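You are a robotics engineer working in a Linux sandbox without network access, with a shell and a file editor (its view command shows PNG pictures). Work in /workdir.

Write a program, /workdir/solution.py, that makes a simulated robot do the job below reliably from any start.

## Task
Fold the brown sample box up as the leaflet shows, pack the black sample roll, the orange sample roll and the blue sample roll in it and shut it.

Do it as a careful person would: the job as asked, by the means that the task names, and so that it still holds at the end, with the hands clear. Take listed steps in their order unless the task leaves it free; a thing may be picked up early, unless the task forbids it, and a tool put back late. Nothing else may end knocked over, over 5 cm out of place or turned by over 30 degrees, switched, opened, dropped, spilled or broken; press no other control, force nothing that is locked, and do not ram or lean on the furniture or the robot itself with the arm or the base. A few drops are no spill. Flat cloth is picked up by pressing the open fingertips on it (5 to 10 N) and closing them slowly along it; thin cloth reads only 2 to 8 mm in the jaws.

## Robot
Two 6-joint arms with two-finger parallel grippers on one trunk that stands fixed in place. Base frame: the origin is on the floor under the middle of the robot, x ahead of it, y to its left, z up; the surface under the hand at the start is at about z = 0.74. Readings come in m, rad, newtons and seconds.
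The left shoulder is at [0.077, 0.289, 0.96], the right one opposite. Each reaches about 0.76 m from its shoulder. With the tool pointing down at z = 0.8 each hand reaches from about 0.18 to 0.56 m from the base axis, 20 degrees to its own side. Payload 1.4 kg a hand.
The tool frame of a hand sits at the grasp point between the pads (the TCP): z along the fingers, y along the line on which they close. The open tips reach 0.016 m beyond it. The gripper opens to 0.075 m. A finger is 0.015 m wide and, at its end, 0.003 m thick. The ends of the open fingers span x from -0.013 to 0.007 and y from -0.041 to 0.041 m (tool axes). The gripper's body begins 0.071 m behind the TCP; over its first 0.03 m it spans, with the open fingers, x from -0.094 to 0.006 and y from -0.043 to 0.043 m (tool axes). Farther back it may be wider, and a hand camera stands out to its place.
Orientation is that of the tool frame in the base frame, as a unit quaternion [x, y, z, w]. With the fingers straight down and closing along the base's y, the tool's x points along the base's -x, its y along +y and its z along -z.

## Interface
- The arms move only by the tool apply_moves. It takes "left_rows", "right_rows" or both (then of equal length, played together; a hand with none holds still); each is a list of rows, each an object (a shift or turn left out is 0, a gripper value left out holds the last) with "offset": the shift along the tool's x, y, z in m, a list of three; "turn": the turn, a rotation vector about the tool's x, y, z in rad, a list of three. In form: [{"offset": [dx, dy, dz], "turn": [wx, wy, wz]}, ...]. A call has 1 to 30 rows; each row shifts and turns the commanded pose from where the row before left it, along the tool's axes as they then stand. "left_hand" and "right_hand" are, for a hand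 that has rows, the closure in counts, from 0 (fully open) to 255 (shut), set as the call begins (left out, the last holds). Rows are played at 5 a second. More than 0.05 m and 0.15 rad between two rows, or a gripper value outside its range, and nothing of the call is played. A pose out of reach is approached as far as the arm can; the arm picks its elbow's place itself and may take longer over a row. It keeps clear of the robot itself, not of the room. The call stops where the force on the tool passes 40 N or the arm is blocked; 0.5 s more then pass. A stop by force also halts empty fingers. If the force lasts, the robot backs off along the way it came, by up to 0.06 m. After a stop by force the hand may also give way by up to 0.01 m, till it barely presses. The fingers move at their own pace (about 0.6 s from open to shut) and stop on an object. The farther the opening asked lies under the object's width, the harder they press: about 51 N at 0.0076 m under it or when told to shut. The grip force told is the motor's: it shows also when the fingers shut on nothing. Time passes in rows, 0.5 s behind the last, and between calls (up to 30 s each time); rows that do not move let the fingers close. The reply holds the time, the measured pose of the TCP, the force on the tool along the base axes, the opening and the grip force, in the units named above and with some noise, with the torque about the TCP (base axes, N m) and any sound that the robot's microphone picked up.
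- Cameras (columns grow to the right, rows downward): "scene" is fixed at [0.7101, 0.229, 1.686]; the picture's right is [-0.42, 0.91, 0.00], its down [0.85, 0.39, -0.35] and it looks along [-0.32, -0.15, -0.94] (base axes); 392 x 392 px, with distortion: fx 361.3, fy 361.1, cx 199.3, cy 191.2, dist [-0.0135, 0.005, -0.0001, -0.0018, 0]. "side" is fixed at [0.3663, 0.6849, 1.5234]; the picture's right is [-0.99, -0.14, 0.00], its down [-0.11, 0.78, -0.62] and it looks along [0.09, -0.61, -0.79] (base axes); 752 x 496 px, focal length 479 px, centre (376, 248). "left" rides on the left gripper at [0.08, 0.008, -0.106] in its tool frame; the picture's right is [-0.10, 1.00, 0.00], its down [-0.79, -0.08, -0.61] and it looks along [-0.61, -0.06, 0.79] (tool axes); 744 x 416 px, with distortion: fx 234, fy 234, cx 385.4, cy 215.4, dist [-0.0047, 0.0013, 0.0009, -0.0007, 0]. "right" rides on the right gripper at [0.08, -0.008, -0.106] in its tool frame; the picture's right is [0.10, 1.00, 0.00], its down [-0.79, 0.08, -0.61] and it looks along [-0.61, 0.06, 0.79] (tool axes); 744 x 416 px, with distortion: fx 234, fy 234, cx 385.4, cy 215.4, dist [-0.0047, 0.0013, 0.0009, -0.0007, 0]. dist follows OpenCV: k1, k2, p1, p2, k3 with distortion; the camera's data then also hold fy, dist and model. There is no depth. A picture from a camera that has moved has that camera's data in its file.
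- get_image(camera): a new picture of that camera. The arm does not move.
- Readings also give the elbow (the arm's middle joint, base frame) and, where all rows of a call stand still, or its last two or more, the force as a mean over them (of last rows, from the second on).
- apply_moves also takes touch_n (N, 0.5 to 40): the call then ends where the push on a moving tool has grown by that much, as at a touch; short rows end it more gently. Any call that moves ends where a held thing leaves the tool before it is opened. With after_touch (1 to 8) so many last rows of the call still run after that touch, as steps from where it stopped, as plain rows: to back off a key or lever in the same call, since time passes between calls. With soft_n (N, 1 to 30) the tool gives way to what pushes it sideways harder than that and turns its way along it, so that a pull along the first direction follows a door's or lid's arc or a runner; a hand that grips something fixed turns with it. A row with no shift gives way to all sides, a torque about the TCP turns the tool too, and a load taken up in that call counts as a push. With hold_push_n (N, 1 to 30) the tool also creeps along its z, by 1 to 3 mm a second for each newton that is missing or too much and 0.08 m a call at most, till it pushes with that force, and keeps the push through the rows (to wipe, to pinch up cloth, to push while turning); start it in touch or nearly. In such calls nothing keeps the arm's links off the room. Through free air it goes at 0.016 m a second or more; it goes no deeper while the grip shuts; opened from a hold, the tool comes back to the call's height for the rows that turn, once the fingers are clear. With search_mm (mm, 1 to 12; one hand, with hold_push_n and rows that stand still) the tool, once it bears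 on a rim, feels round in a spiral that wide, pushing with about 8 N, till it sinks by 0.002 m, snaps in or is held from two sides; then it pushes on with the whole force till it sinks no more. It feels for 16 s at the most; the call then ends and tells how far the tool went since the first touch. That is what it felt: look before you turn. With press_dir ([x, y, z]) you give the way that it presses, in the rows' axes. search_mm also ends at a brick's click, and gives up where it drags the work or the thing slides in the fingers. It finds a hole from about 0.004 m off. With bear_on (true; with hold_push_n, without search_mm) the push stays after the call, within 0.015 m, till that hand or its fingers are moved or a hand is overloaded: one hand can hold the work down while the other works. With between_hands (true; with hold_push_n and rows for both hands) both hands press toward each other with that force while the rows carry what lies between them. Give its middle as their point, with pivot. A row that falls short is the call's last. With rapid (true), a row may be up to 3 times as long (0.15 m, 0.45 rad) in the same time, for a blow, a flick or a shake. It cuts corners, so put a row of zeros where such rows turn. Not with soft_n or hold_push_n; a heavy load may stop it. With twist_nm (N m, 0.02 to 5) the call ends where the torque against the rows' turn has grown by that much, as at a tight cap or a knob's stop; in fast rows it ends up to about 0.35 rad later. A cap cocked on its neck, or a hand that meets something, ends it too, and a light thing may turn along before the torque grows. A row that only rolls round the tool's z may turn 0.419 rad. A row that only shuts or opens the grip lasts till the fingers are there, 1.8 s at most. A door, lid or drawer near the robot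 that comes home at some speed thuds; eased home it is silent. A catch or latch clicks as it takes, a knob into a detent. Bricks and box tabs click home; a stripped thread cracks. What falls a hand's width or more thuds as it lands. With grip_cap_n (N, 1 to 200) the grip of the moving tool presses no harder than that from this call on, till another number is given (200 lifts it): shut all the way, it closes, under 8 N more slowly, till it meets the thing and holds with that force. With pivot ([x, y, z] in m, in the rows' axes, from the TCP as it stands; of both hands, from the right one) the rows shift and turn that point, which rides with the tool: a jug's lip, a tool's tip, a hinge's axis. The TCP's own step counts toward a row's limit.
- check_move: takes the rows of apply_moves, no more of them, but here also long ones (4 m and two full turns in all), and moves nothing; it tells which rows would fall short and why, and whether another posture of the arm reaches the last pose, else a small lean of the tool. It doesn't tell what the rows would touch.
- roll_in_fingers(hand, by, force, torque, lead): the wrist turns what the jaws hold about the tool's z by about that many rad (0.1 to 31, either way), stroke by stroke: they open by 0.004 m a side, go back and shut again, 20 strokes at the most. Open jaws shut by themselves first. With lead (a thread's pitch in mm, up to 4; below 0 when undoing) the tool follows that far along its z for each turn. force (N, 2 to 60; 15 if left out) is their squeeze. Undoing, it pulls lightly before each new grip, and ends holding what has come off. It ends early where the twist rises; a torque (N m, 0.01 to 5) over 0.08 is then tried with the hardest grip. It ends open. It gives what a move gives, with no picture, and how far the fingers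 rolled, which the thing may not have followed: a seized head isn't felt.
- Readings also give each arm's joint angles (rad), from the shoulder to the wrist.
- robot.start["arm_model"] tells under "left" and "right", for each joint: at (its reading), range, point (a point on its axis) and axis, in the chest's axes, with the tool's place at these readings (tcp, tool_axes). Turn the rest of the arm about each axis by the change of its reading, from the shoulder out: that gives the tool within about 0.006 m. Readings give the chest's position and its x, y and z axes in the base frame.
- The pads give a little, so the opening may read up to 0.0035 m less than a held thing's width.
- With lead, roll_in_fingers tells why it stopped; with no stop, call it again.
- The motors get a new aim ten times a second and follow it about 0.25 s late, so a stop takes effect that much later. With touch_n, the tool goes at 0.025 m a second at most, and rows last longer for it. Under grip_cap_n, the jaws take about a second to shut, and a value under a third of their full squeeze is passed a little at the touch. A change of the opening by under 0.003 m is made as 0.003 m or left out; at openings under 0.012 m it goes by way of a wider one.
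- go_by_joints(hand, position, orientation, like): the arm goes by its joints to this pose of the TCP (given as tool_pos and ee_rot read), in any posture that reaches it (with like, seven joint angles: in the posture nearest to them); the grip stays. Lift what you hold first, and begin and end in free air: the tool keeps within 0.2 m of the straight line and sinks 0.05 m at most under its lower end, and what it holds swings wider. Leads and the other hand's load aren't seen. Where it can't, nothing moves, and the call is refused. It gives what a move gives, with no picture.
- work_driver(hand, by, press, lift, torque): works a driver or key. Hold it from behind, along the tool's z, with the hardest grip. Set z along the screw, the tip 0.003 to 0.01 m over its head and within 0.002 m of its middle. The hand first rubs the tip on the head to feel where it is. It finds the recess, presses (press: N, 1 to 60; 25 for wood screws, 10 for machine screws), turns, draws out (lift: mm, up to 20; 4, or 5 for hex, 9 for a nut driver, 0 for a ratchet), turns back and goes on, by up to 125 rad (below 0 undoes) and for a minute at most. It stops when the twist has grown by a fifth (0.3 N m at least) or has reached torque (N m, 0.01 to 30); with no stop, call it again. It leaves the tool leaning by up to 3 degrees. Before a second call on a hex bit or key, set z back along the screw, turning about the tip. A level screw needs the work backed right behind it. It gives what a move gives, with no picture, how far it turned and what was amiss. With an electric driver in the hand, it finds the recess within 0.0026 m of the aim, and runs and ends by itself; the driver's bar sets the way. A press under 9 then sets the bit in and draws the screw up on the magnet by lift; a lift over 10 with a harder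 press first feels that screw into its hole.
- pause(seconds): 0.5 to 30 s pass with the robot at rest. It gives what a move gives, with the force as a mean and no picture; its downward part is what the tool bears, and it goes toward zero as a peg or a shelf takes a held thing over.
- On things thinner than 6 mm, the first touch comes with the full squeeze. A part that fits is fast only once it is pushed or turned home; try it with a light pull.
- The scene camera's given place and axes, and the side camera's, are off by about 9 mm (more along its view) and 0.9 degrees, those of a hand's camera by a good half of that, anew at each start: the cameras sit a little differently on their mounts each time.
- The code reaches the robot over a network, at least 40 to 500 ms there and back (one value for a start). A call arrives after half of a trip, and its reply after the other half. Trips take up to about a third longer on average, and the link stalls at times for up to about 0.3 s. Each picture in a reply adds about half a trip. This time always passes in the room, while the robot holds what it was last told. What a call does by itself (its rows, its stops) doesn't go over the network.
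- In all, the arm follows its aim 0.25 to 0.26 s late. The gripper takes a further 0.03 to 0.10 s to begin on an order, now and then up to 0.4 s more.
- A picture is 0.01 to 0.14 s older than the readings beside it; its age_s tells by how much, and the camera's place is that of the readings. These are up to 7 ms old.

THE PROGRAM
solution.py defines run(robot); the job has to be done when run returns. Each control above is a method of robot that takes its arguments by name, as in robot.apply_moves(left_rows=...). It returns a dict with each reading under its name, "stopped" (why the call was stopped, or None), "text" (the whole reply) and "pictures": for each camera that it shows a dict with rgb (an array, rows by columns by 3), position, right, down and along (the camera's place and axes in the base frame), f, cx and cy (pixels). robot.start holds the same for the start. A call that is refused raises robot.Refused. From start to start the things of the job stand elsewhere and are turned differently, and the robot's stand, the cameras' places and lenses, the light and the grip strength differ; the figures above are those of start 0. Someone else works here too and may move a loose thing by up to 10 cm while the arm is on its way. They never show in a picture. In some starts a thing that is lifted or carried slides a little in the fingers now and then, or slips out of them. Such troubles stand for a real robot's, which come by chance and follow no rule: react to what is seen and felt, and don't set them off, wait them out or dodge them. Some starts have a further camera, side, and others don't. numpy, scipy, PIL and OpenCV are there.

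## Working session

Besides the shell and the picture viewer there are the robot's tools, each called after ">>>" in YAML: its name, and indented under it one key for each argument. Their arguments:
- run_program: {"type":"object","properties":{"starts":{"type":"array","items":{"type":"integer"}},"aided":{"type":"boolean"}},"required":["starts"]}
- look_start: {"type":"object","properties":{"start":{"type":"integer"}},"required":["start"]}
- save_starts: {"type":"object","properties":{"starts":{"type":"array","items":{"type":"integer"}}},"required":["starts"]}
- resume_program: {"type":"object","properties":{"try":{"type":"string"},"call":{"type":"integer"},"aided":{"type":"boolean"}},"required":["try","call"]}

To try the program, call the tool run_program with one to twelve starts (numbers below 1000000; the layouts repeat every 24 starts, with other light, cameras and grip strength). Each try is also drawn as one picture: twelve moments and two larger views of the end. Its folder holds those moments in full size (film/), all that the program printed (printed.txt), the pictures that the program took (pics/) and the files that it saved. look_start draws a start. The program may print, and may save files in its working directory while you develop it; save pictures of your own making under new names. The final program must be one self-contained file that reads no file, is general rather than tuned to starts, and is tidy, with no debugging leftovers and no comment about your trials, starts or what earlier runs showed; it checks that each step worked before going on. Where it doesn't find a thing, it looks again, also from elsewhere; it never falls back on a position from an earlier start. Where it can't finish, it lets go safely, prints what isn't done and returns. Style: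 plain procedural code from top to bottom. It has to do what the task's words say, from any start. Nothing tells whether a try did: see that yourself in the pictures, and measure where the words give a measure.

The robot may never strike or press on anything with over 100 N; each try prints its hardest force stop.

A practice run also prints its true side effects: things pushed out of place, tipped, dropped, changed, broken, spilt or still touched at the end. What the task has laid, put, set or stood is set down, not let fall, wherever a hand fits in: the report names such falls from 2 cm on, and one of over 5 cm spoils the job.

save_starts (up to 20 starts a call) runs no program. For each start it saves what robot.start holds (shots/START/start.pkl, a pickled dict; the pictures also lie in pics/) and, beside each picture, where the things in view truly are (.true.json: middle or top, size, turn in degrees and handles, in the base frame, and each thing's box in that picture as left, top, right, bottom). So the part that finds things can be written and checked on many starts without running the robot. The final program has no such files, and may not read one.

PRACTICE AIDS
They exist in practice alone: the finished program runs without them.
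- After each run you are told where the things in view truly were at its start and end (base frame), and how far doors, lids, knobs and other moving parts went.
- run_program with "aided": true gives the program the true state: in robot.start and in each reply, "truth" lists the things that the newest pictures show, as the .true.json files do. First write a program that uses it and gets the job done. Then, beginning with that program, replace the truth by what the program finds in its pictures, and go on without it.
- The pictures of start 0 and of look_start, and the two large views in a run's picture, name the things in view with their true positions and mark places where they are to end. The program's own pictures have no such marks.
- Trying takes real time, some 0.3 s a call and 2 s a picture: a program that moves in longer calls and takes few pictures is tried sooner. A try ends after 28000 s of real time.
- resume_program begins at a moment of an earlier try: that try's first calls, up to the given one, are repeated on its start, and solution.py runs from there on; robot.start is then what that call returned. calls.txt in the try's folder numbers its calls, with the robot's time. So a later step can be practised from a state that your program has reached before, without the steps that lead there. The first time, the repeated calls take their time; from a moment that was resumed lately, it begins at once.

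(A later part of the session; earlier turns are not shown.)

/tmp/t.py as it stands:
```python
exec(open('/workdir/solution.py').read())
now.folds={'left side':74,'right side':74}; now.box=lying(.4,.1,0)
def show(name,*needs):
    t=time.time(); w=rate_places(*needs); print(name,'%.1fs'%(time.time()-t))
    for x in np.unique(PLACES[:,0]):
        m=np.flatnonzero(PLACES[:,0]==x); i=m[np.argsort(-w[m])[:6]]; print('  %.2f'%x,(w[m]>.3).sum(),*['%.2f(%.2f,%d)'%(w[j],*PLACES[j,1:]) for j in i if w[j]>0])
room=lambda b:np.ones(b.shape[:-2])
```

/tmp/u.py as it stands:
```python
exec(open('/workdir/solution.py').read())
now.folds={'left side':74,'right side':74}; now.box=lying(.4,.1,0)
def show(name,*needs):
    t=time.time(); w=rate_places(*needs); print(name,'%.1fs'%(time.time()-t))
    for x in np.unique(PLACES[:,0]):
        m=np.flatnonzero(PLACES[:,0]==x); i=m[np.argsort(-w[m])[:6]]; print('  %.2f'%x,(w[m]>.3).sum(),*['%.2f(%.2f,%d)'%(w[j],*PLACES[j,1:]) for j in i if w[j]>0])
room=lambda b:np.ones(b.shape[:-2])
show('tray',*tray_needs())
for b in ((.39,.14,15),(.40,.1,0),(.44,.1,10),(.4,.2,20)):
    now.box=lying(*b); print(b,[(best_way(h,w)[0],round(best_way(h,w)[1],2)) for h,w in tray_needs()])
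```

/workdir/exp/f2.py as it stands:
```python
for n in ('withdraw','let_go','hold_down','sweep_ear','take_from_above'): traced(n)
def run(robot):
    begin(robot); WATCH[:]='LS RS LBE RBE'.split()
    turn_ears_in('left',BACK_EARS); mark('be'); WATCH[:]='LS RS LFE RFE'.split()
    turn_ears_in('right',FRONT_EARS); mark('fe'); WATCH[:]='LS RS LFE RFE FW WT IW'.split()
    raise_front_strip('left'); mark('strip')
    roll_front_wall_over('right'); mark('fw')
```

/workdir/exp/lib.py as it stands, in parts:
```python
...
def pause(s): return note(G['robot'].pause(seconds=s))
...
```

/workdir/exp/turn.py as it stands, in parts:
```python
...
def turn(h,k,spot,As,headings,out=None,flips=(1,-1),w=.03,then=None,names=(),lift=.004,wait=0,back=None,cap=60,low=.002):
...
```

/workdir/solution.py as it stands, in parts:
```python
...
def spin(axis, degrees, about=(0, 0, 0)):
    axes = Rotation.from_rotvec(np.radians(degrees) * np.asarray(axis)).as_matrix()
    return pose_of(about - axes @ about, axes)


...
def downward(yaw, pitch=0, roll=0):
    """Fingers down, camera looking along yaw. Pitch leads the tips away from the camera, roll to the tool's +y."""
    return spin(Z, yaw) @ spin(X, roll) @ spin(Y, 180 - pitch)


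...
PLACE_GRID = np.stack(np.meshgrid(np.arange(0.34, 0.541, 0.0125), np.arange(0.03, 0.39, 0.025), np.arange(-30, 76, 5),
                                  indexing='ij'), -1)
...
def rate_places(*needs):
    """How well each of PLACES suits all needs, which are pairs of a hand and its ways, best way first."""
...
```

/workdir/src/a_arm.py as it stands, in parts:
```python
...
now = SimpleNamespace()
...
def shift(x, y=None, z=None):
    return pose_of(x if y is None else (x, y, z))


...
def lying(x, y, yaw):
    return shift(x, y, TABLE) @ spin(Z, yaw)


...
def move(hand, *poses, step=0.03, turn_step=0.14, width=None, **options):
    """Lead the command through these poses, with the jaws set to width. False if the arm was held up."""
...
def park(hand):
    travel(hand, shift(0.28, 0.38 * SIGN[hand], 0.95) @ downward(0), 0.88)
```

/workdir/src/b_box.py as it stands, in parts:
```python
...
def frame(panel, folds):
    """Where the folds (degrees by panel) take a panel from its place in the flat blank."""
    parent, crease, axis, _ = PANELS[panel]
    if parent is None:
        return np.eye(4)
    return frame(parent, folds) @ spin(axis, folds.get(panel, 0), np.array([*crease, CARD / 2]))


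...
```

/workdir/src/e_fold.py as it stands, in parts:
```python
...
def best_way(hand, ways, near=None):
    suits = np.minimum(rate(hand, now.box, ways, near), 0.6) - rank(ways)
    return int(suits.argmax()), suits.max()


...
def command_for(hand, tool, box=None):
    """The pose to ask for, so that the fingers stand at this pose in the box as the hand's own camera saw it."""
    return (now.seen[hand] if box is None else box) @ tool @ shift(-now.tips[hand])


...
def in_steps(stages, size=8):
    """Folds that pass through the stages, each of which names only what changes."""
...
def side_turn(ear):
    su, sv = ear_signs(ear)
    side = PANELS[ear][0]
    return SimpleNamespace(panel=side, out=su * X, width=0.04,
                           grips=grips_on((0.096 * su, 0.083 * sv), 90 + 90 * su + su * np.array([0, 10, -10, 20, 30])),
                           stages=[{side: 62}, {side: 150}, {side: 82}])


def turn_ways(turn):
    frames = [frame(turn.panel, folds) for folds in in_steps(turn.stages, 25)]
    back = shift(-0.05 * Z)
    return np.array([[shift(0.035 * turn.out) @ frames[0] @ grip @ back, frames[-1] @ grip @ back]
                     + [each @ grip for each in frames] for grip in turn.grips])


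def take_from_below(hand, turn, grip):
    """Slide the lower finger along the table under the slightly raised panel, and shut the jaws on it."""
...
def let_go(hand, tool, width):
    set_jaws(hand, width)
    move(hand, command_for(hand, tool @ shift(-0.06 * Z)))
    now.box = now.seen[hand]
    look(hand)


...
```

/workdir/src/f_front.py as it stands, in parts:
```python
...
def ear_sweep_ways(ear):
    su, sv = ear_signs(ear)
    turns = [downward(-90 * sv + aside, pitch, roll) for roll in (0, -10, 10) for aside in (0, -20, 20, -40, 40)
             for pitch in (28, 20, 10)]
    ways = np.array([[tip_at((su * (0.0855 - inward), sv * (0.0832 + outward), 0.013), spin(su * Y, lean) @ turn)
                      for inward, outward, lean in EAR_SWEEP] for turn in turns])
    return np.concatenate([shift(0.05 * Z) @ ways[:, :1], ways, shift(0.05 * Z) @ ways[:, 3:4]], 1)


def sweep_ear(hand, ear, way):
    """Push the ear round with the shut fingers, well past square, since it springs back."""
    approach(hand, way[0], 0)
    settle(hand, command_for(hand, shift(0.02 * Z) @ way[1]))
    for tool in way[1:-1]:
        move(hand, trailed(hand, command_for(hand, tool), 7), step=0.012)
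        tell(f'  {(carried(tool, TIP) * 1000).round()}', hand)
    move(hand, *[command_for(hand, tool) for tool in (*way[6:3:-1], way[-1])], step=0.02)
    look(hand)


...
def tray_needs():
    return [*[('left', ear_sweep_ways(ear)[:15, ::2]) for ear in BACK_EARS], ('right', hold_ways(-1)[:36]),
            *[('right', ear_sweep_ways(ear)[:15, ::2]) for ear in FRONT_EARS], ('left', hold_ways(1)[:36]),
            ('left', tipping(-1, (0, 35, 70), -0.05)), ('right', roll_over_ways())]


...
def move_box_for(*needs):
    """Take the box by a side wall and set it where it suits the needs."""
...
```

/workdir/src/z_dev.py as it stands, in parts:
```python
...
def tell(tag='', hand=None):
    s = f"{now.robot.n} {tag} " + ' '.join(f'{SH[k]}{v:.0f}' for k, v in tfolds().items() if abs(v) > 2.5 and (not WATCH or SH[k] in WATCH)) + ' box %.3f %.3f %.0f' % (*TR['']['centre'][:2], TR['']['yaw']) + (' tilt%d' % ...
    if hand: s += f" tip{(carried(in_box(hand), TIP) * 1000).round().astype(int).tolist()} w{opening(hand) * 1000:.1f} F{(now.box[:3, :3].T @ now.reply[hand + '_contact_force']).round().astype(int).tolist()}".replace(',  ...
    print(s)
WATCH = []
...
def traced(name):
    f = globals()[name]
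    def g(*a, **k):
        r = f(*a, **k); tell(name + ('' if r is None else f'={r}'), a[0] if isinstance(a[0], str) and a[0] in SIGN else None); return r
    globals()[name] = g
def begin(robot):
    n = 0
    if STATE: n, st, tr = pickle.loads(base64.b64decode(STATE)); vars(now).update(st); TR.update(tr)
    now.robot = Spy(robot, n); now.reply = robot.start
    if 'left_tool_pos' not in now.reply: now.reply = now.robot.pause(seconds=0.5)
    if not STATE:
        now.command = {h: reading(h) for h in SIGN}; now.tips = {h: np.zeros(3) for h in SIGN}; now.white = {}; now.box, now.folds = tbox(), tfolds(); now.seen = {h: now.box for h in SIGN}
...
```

View /workdir/v/a.png

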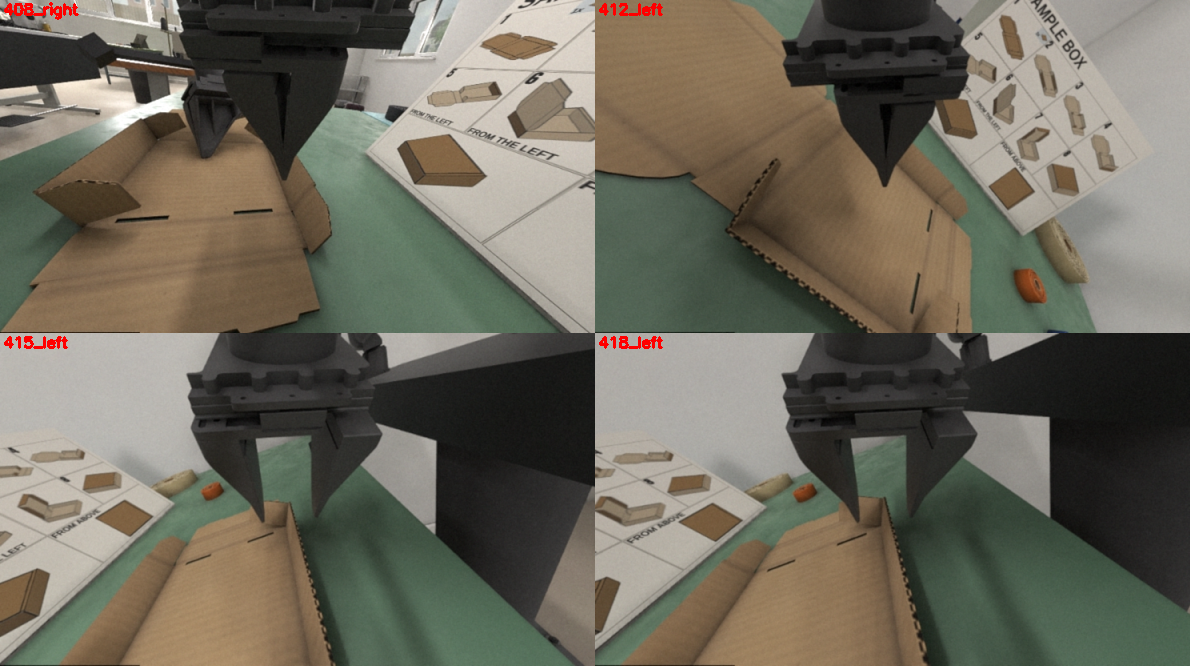

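```bash
cd /workdir; cat /tmp/t.py > /tmp/u.py; cat >> /tmp/u.py <<'E'
show('tray',*tray_needs())
for b in ((.39,.14,10),(.40,.1,0),(.42,.1,0),(.44,.1,-10),(.4,.06,0),(.42,.19,7)):
    now.box=lying(*b); print(b,[(best_way(h,w)[0],float(round(best_way(h,w)[1],2))) for h,w in tray_needs()])
E
python /tmp/u.py
```

```text
tray 1.5s
  0.34 0
  0.35 0
  0.37 0
  0.38 0 0.03(0.15,0) 0.03(0.13,0) 0.00(0.11,0) 0.00(0.08,0)
  0.39 0 0.17(0.11,0) 0.11(0.13,0) 0.11(0.08,0) 0.10(0.11,-5) 0.10(0.13,-5) 0.10(0.15,-5)
  0.40 0 0.26(0.08,-5) 0.26(0.11,-5) 0.21(0.13,-5) 0.11(0.11,0) 0.08(0.08,0) 0.07(0.06,-5)
  0.42 1 0.32(0.08,-5) 0.21(0.11,-5) 0.18(0.13,-10) 0.16(0.11,-10) 0.16(0.15,-10) 0.14(0.08,-10)
  0.43 0 0.18(0.08,-5) 0.07(0.11,-5) 0.02(0.13,-10) 0.02(0.15,-10) 0.01(0.11,-10)
  0.44 0 0.03(0.08,-5)
  0.45 0
  0.47 0
  0.48 0
  0.49 0
  0.50 0
  0.52 0
  0.53 0
  0.54 0
(0.39, 0.14, 10) [(2, -0.08), (0, 0.6), (0, 0.6), (0, 0.6), (9, -0.83), (0, 0.6), (8, 0.42), (2, 0.57)]
(0.4, 0.1, 0) [(2, 0.58), (6, 0.55), (0, 0.6), (2, 0.58), (9, 0.33), (0, 0.6), (8, 0.52), (2, 0.57)]
(0.42, 0.1, 0) [(0, 0.6), (12, 0.5), (0, 0.6), (0, 0.6), (9, -0.11), (0, 0.6), (8, 0.43), (2, 0.57)]
(0.44, 0.1, -10) [(0, 0.6), (12, -0.29), (0, 0.6), (0, 0.6), (9, 0.37), (0, 0.6), (0, 0.59), (2, 0.57)]
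(0.4, 0.06, 0) [(2, 0.58), (6, 0.55), (0, 0.6), (2, 0.58), (9, 0.52), (0, 0.6), (8, -0.34), (0, 0.6)]
(0.42, 0.19, 7) [(0, 0.6), (6, 0.55), (5, 0.58), (0, 0.6), (9, -1.83), (0, 0.6), (8, 0.54), (6, 0.43)]
```

```bash
cd /workdir; python - <<'E'
p='src/f_front.py'; s=open(p).read()
s=s.replace('''    turns = [downward(-90 * sv + aside, pitch, roll) for roll in (0, -10, 10) for aside in (0, -20, 20, -40, 40)
             for pitch in (28, 20, 10)]
''','''    turns = [spin(su * Y, lean) @ downward(yaw * sv + aside, pitch) for lean in (0, -12, 10)
             for yaw, pitch in ((-90, 27), (90, -10), (90, 0)) for aside in (0, -20, 20, -40, 40)]
''').replace("ear_sweep_ways(ear)[:15, ::2]","ear_sweep_ways(ear)[:, ::2]")
open(p,'w').write(s)
E
./mk f2 42 tray; cat > /tmp/t.py <<'E'
exec(open('/workdir/solution.py').read())
now.folds={'left side':70,'right side':70}; now.box=lying(.4,.1,0)
room=lambda b:np.ones(b.shape[:-2])
def show(name,*needs):
    t=time.time(); w=rate_places(*needs).reshape(PLACE_GRID.shape[:3]); print(name,'%.1fs'%(time.time()-t),'x:',*PLACE_GRID[2::2,0,0,0].round(3))
    for j in range(0,w.shape[1],2):
        print('  y%.2f'%PLACE_GRID[0,j,0,1],*['%.1f/%3d'%(w[i,j].max(),PLACE_GRID[i,j,w[i,j].argmax(),2]) if w[i,j].max()>.1 else '   .   ' for i in range(2,w.shape[0],2)])
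E
cat /tmp/t.py > /tmp/u.py; cat >> /tmp/u.py <<'E'
n=tray_needs(); show('back',*n[:3]); show('front',*n[3:6]); show('wall',*n[6:]); show('all',*n)
E
python /tmp/u.py
```

```text
resume 042_start16 292
back 3.7s x: 0.365 0.39 0.415 0.44 0.465 0.49 0.515 0.54
  y0.03 0.6/-30 0.6/-20 0.6/-15 0.6/ -5 0.6/  5 0.6/ 10 0.4/ 10    .   
  y0.08 0.6/-30 0.6/-25 0.6/-15 0.6/ -5 0.6/  0 0.5/  5 0.2/ 10    .   
  y0.13 0.6/-30 0.6/-30 0.6/-20 0.6/-10 0.6/  0 0.4/  0    .       .   
  y0.18 0.6/-30 0.6/-30 0.6/-20 0.6/-10 0.6/  0 0.3/  0    .       .   
  y0.23 0.6/-30 0.6/-30 0.6/-15 0.5/-10 0.3/ -5    .       .       .   
  y0.28 0.6/-30 0.6/-25 0.5/-15 0.1/-15    .       .       .       .   
  y0.33 0.2/-10    .       .       .       .       .       .       .   
  y0.38    .       .       .       .       .       .       .       .   
front 2.5s x: 0.365 0.39 0.415 0.44 0.465 0.49 0.515 0.54
  y0.03 0.6/ 15 0.6/  0 0.6/-10 0.6/-30 0.6/-25 0.6/-15 0.2/-15    .   
  y0.08 0.6/ 15 0.6/  0 0.6/-10 0.6/-30 0.6/-30 0.6/-20 0.4/-25    .   
  y0.13 0.5/ 10 0.6/  0 0.6/-10 0.6/-30 0.6/-30 0.6/-25 0.3/-25    .   
  y0.18 0.4/  5 0.5/ -5 0.6/-15 0.6/-25 0.5/-25 0.2/-30    .       .   
  y0.23 0.1/  0 0.2/-10 0.2/-20 0.1/-20    .       .       .       .   
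  y0.28    .       .       .       .       .       .       .       .   
  y0.33    .       .       .       .       .       .       .       .   
  y0.38    .       .       .       .       .       .       .       .   
wall 0.6s x: 0.365 0.39 0.415 0.44 0.465 0.49 0.515 0.54
  y0.03    .       .    0.1/-10 0.3/-15 0.5/-20 0.6/-30 0.6/-30 0.6/-30
  y0.08    .       .    0.4/ -5 0.6/-10 0.6/-15 0.6/-30 0.5/-30 0.2/-15
  y0.13    .    0.1/ 10 0.5/  0 0.6/ -5 0.5/ -5 0.2/ -5    .       .   
  y0.18    .    0.2/ 10 0.4/  5 0.2/-20    .       .       .       .   
  y0.23    .       .       .       .       .       .       .       .   
  y0.28    .       .       .       .       .       .       .       .   
  y0.33    .       .       .       .       .       .       .       .   
  y0.38    .       .       .       .       .       .       .       .   
all 3.7s x: 0.365 0.39 0.415 0.44 0.465 0.49 0.515 0.54
  y0.03    .       .    0.1/-10 0.2/-15    .       .       .       .   
  y0.08    .       .    0.4/ -5 0.6/-10 0.2/ -5    .       .       .   
  y0.13    .    0.1/ 10 0.5/  0 0.6/-10 0.2/-10    .       .       .   
  y0.18    .       .    0.3/ -5 0.2/-20    .       .       .       .   
  y0.23    .       .       .       .       .       .       .       .   
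  y0.28    .       .       .       .       .       .       .       .   
  y0.33    .       .       .       .       .       .       .       .   
  y0.38    .       .       .       .       .       .       .       .   
```

```bash
cd /workdir; sed -i "s/    begin(robot); WATCH\[:\]='LS RS LBE RBE'.split()/    begin(robot); WATCH[:]='LS RS LBE RBE'.split(); park('right'); move_box_for(*tray_needs())/" exp/f2.py; sed -i "/tell(f'  {(carried(tool, TIP) \* 1000).round()}', hand)/d; s/^        move(hand, trailed(hand, command_for(hand, tool), 7), step=0.012)$/&\n    tell('  end', hand)/" src/f_front.py; ./mk f2 42 tray
```

```text
resume 042_start16 292
```

>>> resume_program:
  try: "042_start16"
  call: 292
  aided: true

```text
start 16: the program ran to its end; ended at 603 s after 154 calls; force stops 0; side effects: none; picture: runs/044_start16/film.png
truly, at the start (base frame, m): brown sample box middle [0.401, 0.112, 0.741], turned 2.0 degrees; black sample roll middle [0.259, -0.205, 0.752], turned -180.0 degrees; brown sample box inside top [0.401, 0.114, 0.743], turned 2.0 degrees; orange sample roll middle [0.545, -0.114, 0.752], turned 149.0 degrees; blue sample roll middle [0.496, -0.197, 0.752], turned -14.0 degrees; brown sample box left side middle [0.301, 0.109, 0.741], turned to 0.0 degrees (shut 90.0, open 0.0); brown sample box left front ear middle [0.305, 0.003, 0.741], turned to 0.0 degrees (shut 90.0, open 0.0); brown sample box left back ear middle [0.298, 0.214, 0.741], turned to 0.0 degrees (shut 90.0, open 0.0); brown sample box front wall middle [0.405, 0.007, 0.741], turned to -0.0 degrees (shut 90.0, open 0.0); brown sample box inner wall middle [0.406, -0.038, 0.741], turned to 0.0 degrees (shut 90.0, open 0.0); brown sample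 box wall top middle [0.406, -0.016, 0.741], turned to 0.0 degrees (shut 90.0, open 0.0); brown sample box back wall middle [0.398, 0.218, 0.741], turned to -0.0 degrees (shut 90.0, open 0.0); brown sample box right side middle [0.502, 0.116, 0.741], turned to 0.0 degrees (shut 90.0, open 0.0); brown sample box right front ear middle [0.505, 0.009, 0.741], turned to 0.0 degrees (shut 90.0, open 0.0); brown sample box left lid wing middle [0.303, 0.318, 0.741], turned to 0.0 degrees (shut 90.0, open 0.0); brown sample box right back ear middle [0.498, 0.221, 0.741], turned to 0.0 degrees (shut 90.0, open 0.0)
truly, at the end (base frame, m): brown sample box middle [0.434, 0.118, 0.742], turned -4.0 degrees; black sample roll middle [0.259, -0.205, 0.752], turned -180.0 degrees; brown sample box inside top [0.434, 0.119, 0.743], turned -4.0 degrees; orange sample roll middle [0.545, -0.114, 0.752], turned 149.0 degrees; blue sample roll middle [0.496, -0.197, 0.752], turned -14.0 degrees; brown sample box back wall middle [0.442, 0.223, 0.742], turned to 0.0 degrees (shut 90.0, open 0.0); brown sample box left back ear middle [0.366, 0.212, 0.769], turned to 74.2 degrees (shut 90.0, open 0.0); brown sample box right back ear middle [0.516, 0.199, 0.769], turned to 78.4 degrees (shut 90.0, open 0.0); brown sample box left side middle [0.342, 0.125, 0.757], turned to 54.7 degrees (shut 90.0, open 0.0); brown sample box right side middle [0.527, 0.111, 0.757], turned to 54.6 degrees (shut 90.0, open 0.0); brown sample box inner wall middle [0.429, 0.043, 0.761], turned to -1.3 degrees (shut 90.0, open 0.0); brown sample box wall top middle [0.427, 0.027, 0.776], turned to 146.5 degrees (shut 90.0, open 0.0); brown sample box front wall middle [0.427, 0.028, 0.76], turned to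 79.7 degrees (shut 90.0, open 0.0); brown sample box left front ear middle [0.344, 0.063, 0.762], turned to 158.7 degrees (shut 90.0, open 0.0); brown sample box right front ear middle [0.515, 0.05, 0.762], turned to 158.7 degrees (shut 90.0, open 0.0); brown sample box lid middle [0.45, 0.323, 0.742], turned to -0.0 degrees (shut 90.0, open 0.0)
truly, parts that move: brown sample box left side turns from 90 (shut) to 0 (open) degrees: 0 at the start, 0 to 81.8 on the way, 54.7 at the end; brown sample box left front ear turns from 90 (shut) to 0 (open) degrees: 0 at the start, 0 to 169.4 on the way, 158.7 at the end; brown sample box left back ear turns from 90 (shut) to 0 (open) degrees: 0 at the start, -0.8 to 146.8 on the way, 74.2 at the end; brown sample box front wall turns from 90 (shut) to 0 (open) degrees: -0 at the start, -0 to 114.5 on the way, 79.7 at the end; brown sample box inner wall turns from 90 (shut) to 0 (open) degrees: 0 at the start, -22.2 to 11.7 on the way, -1.3 at the end; brown sample box wall top turns from 90 (shut) to 0 (open) degrees: 0 at the start, 0 to 163 on the way, 146.5 at the end; brown sample box back wall turns from 90 (shut) to 0 (open) degrees: -0 at the start, -1.5 to 0.2 on the way, 0 at the end; brown sample box right side turns from 90 (shut) to 0 (open) degrees: 0 at the start, 0 to 89.1 on the way, 54.6 at the end
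81 RFE82 box 0.437 0.121 -4 tip[-85,-49,19] w2.0 F[0,0,0]
398   tip LS72 RS54 LFE81 RFE82 FW8 box 0.431 0.121 -4 tilt10 tip[-91,-51,23] w2.0 F[1,1,0]
399   tip LS72 RS54 LFE80 RFE82 FW14 WT4 box 0.431 0.117 -4 tilt20 tip[-92,-56,28] w2.0 F[-2,3,3]
400   tip LS73 RS54 LFE80 RFE81 FW24 WT4 box 0.431 0.110 -5 tilt30 tip[-92,-61,30] w2.0 F[-2,4,3]
401   tip LS73 RS54 LFE80 RFE81 FW34 WT4 box 0.430 0.101 -5 tilt40 tip[-93,-66,31] w2.0 F[-3,4,2]
402   tip LS73 RS54 LFE80 RFE81 FW43 WT4 box 0.430 0.083 -5 tilt50 tip[-93,-76,32] w2.0 F[0,3,2]
403   tip LS74 RS54 LFE80 RFE81 FW53 WT4 box 0.430 0.069 -5 tilt59 tip[-93,-83,31] w2.0 F[-3,5,3]
404   tip LS74 RS54 LFE80 RFE81 FW63 WT4 box 0.432 0.050 -5 tilt68 tip[-92,-93,29] w2.0 F[-4,7,4]
409 let_go LS70 RS54 LFE80 RFE81 FW29 box 0.434 0.118 -4 tip[-103,-12,62] w40.0 F[1,0,-2]
409 MARK strip LS70 RS54 LFE80 RFE81 FW29 box 0.434 0.118 -4
roll 2 0.5657142857142857
hold 0 0.6
414 hold_down LS69 RS54 LFE80 RFE81 FW29 box 0.434 0.118 -4 tip[-6,31,-1] w0.0 F[-3,1,21]
421   [22, 0, 0, 32] [   0. -157.   22.] [0. 0.] LS69 RS54 LFE80 RFE81 FW29 box 0.434 0.118 -4 tip[-1,-158,19] w11.9 F[-1,0,0]
423   [40, 4, 3, 32] [   0. -144.   44.] [-0.  0.] LS69 RS54 LFE80 RFE81 FW40 box 0.434 0.118 -4 tip[-2,-149,37] w11.9 F[3,0,-3]
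425   [58, 10, 7, 30] [   0. -127.   58.] [0. 0.] LS69 RS54 LFE80 RFE81 FW57 WT5 IW4 box 0.434 0.118 -4 tip[-1,-131,53] w19.7 F[0,0,-2]
427   [74, 15, 11, 28] [   0. -111.   61.] [-0.  0.] LS68 RS54 LFE84 RFE81 FW77 WT6 IW4 box 0.434 0.118 -4 tip[-1,-115,63] w34.8 F[-5,-5,0]
429   [86, 22, 17, 25] [  0. -98.  56.] [-0.  0.] LS67 RS54 LFE117 RFE106 FW99 WT8 IW6 box 0.434 0.118 -4 tip[0,-96,62] w49.6 F[-3,-5,2]
431   [88, 40, 28, 22] [  0. -87.  46.] [0. 0.] LS65 RS54 LFE150 RFE130 FW108 WT14 IW11 box 0.434 0.118 -4 tip[0,-82,56] w52.5 F[-5,-5,4]
433   [86, 62, 42, 18] [  0. -84.  32.] [0. 0.] LS61 RS54 LFE152 RFE141 FW111 WT44 IW12 box 0.434 0.118 -4 tip[0,-71,43] w49.3 F[-4,-4,5]
435   [86, 82, 52, 12] [  0. -84.  22.] [-0. -0.] LS56 RS56 LFE159 RFE159 FW114 WT69 IW11 box 0.434 0.118 -4 tip[2,-68,33] w42.6 F[-4,-1,6]
437   [88, 92, 62, 6] [  0. -84.  17.] [ 0. -0.] LS55 RS55 LFE169 RFE169 FW114 WT103 IW8 box 0.434 0.118 -4 tip[3,-67,24] w29.9 F[0,5,5]
439 pinch LS55 RS55 LFE159 RFE159 FW88 WT163 IW-22 box 0.434 0.118 -4 tip[1,-78,29] w11.0 F[-4,-6,4]
446 withdraw LS55 RS55 LFE159 RFE159 FW80 WT146 box 0.434 0.118 -4 tip[-3,29,56] w0.0 F[4,1,-1]
446 MARK fw LS55 RS55 LFE159 RFE159 FW80 WT146 box 0.434 0.118 -4
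```

```bash
cd /workdir
cat > exp/f3.py <<'E'
for n in ('take_from_below','let_go'): traced(n)
def run(robot):
    begin(robot); WATCH[:]='LS LFE'.split(); park('right'); turn=side_turn('left front ear'); move_box_for(('left',turn_ways(turn))); hand='left'
    for T in (1,2,4):
        grip = turn.grips[best_way(hand, turn_ways(turn))[0]]
        tools = [shift(0.004 * Z) @ frame(turn.panel, folds) @ grip for folds in in_steps(turn.stages)]
        take_from_below(hand, turn, grip); move(hand, *[command_for(hand, tool) for tool in tools[1:12]]); tell('top',hand)
        for i in range(T): now.reply=now.robot.pause(seconds=30); tell(f'  M{np.round(now.reply["left_moment"],2)}',hand)
        move(hand, *[command_for(hand, tool) for tool in tools[12:]]); let_go(hand,tools[-1],0.05)
    for i in range(2): now.reply=now.robot.pause(seconds=30); tell('idle')
E
./mk f3 42 tray
```

```text
resume 042_start16 292
```

>>> resume_program:
  try: "042_start16"
  call: 292
  aided: true

```text
start 16: the program ran to its end; ended at 742 s after 62 calls; force stops 0; side effects: none; picture: runs/045_start16/film.png
truly, at the start (base frame, m): brown sample box middle [0.401, 0.112, 0.741], turned 2.0 degrees; black sample roll middle [0.259, -0.205, 0.752], turned -180.0 degrees; brown sample box inside top [0.401, 0.114, 0.743], turned 2.0 degrees; orange sample roll middle [0.545, -0.114, 0.752], turned 149.0 degrees; blue sample roll middle [0.496, -0.197, 0.752], turned -14.0 degrees; brown sample box left side middle [0.301, 0.109, 0.741], turned to 0.0 degrees (shut 90.0, open 0.0); brown sample box left front ear middle [0.305, 0.003, 0.741], turned to 0.0 degrees (shut 90.0, open 0.0); brown sample box left back ear middle [0.298, 0.214, 0.741], turned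 to 0.0 degrees (shut 90.0, open 0.0); brown sample box front wall middle [0.405, 0.007, 0.741], turned to -0.0 degrees (shut 90.0, open 0.0); brown sample box inner wall middle [0.406, -0.038, 0.741], turned to 0.0 degrees (shut 90.0, open 0.0); brown sample box wall top middle [0.406, -0.016, 0.741], turned to 0.0 degrees (shut 90.0, open 0.0); brown sample box back wall middle [0.398, 0.218, 0.741], turned to -0.0 degrees (shut 90.0, open 0.0); brown sample box right side middle [0.502, 0.116, 0.741], turned to 0.0 degrees (shut 90.0, open 0.0); brown sample box right front ear middle [0.505, 0.009, 0.741], turned to 0.0 degrees (shut 90.0, open 0.0); brown sample box left lid wing middle [0.303, 0.318, 0.741], turned to 0.0 degrees (shut 90.0, open 0.0); brown sample box right back ear middle [0.498, 0.221, 0.741], turned to 0.0 degrees (shut 90.0, open 0.0)
truly, at the end (base frame, m): brown sample box middle [0.43, 0.246, 0.742], turned 54.0 degrees; black sample roll middle [0.259, -0.205, 0.752], turned -180.0 degrees; brown sample box inside top [0.429, 0.247, 0.743], turned 54.0 degrees; orange sample roll middle [0.545, -0.114, 0.752], turned 149.0 degrees; blue sample roll middle [0.496, -0.197, 0.752], turned -14.0 degrees; brown sample box left front ear middle [0.468, 0.117, 0.761], turned to 8.3 degrees (shut 90.0, open 0.0); brown sample box left side middle [0.38, 0.177, 0.761], turned to 81.7 degrees (shut 90.0, open 0.0); brown sample box front wall middle [0.516, 0.183, 0.742], turned to 0.7 degrees (shut 90.0, open 0.0); brown sample box wall top middle [0.534, 0.17, 0.742], turned to 0.0 degrees (shut 90.0, open 0.0); brown sample box inner wall middle [0.551, 0.157, 0.742], turned to -0.0 degrees (shut 90.0, open 0.0); brown sample box left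 back ear middle [0.295, 0.239, 0.76], turned to -1.3 degrees (shut 90.0, open 0.0); brown sample box right front ear middle [0.569, 0.254, 0.759], turned to -1.0 degrees (shut 90.0, open 0.0); brown sample box right side middle [0.482, 0.317, 0.759], turned to 68.6 degrees (shut 90.0, open 0.0); brown sample box back wall middle [0.345, 0.308, 0.742], turned to -0.3 degrees (shut 90.0, open 0.0); brown sample box right back ear middle [0.395, 0.375, 0.761], turned to 13.5 degrees (shut 90.0, open 0.0); brown sample box left lid wing middle [0.208, 0.295, 0.742], turned to 0.7 degrees (shut 90.0, open 0.0)
truly, parts that move: brown sample box left side turns from 90 (shut) to 0 (open) degrees: 0 at the start, 0 to 140.2 on the way, 81.7 at the end; brown sample box left front ear turns from 90 (shut) to 0 (open) degrees: 0 at the start, -6.7 to 15.3 on the way, 8.3 at the end; brown sample box left back ear turns from 90 (shut) to 0 (open) degrees: 0 at the start, -12.6 to 0 on the way, -1.3 at the end; brown sample box front wall turns from 90 (shut) to 0 (open) degrees: -0 at the start, -0 to 2.8 on the way, 0.7 at the end; brown sample box inner wall turns from 90 (shut) to 0 (open) degrees: 0 at the start, 0 to 0 on the way, -0 at the end; brown sample box wall top turns from 90 (shut) to 0 (open) degrees: 0 at the start, 0 to 0 on the way, 0 at the end; brown sample box back wall turns from 90 (shut) to 0 (open) degrees: -0 at the start, -1.4 to 1.5 on the way, -0.3 at the end; brown sample box right side turns from 90 (shut) to 0 (open) degrees: 0 at the start, 0 to 68.7 on the way, 68.6 at the end
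305 let_go LS66 LFE15 box 0.393 0.189 53 tip[-108,-29,77] w40.0 F[0,0,-2]
314 take_from_below=True LS63 box 0.400 0.204 55 tip[-88,-83,12] w2.3 F[0,-1,0]
315 top LS138 LFE-3 box 0.413 0.209 55 tilt10 tip[-69,-89,42] w3.2 F[-4,8,11]
316   M[ 0.74 -0.58  0.03] LS140 LFE-6 box 0.414 0.207 56 tilt9 tip[-68,-92,40] w2.9 F[-2,2,8]
320 let_go LS82 LFE8 box 0.404 0.210 53 tip[-89,-74,72] w49.9 F[1,-3,-1]
328 take_from_below=True LS62 box 0.416 0.225 54 tilt1 tip[-88,-83,14] w2.3 F[0,0,0]
329 top LS138 LFE-3 box 0.435 0.226 54 tilt10 tip[-67,-93,42] w3.2 F[-6,6,12]
330   M[ 0.84 -0.51  0.09] LS140 LFE-6 box 0.435 0.225 54 tilt9 tip[-65,-94,40] w2.9 F[-2,1,8]
331   M[ 0.85 -0.49  0.1 ] LS140 LFE-7 box 0.436 0.225 54 tilt9 tip[-65,-94,39] w2.9 F[-1,1,9]
335 let_go LS82 LFE8 box 0.418 0.228 53 tip[-87,-60,72] w50.5 F[0,-3,-1]
343 take_from_below=True LS62 box 0.426 0.242 55 tilt1 tip[-88,-83,12] w2.3 F[0,1,1]
344 top LS138 LFE-3 box 0.445 0.244 54 tilt10 tip[-67,-92,42] w2.9 F[-6,6,9]
345   M[ 0.77 -0.45  0.08] LS139 LFE-6 box 0.445 0.244 54 tilt10 tip[-67,-92,39] w2.9 F[-2,1,8]
346   M[ 0.78 -0.46  0.04] LS140 LFE-6 box 0.445 0.243 54 tilt9 tip[-67,-93,38] w2.9 F[-1,2,8]
347   M[ 0.83 -0.55  0.04] LS140 LFE-6 box 0.445 0.243 55 tilt9 tip[-67,-93,37] w2.9 F[-1,1,7]
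348   M[ 0.83 -0.55  0.05] LS140 LFE-7 box 0.445 0.243 55 tilt9 tip[-67,-93,37] w2.9 F[-1,0,7]
352 let_go LS82 LFE8 box 0.430 0.246 54 tip[-86,-59,72] w49.9 F[2,-5,-1]
353 idle LS82 LFE8 box 0.430 0.246 54
354 idle LS82 LFE8 box 0.430 0.246 54
```

```bash
cd /workdir; ls; wc -l src/*.py exp/see.py
```

```text
__pycache__
exp
log.pkl
mk
pics
runs
shots
solution.py
src
start0
tools
v
  265 src/a_arm.py
   70 src/b_box.py
  275 src/e_fold.py
  198 src/f_front.py
   52 src/z_dev.py
  139 exp/see.py
  999 total
```

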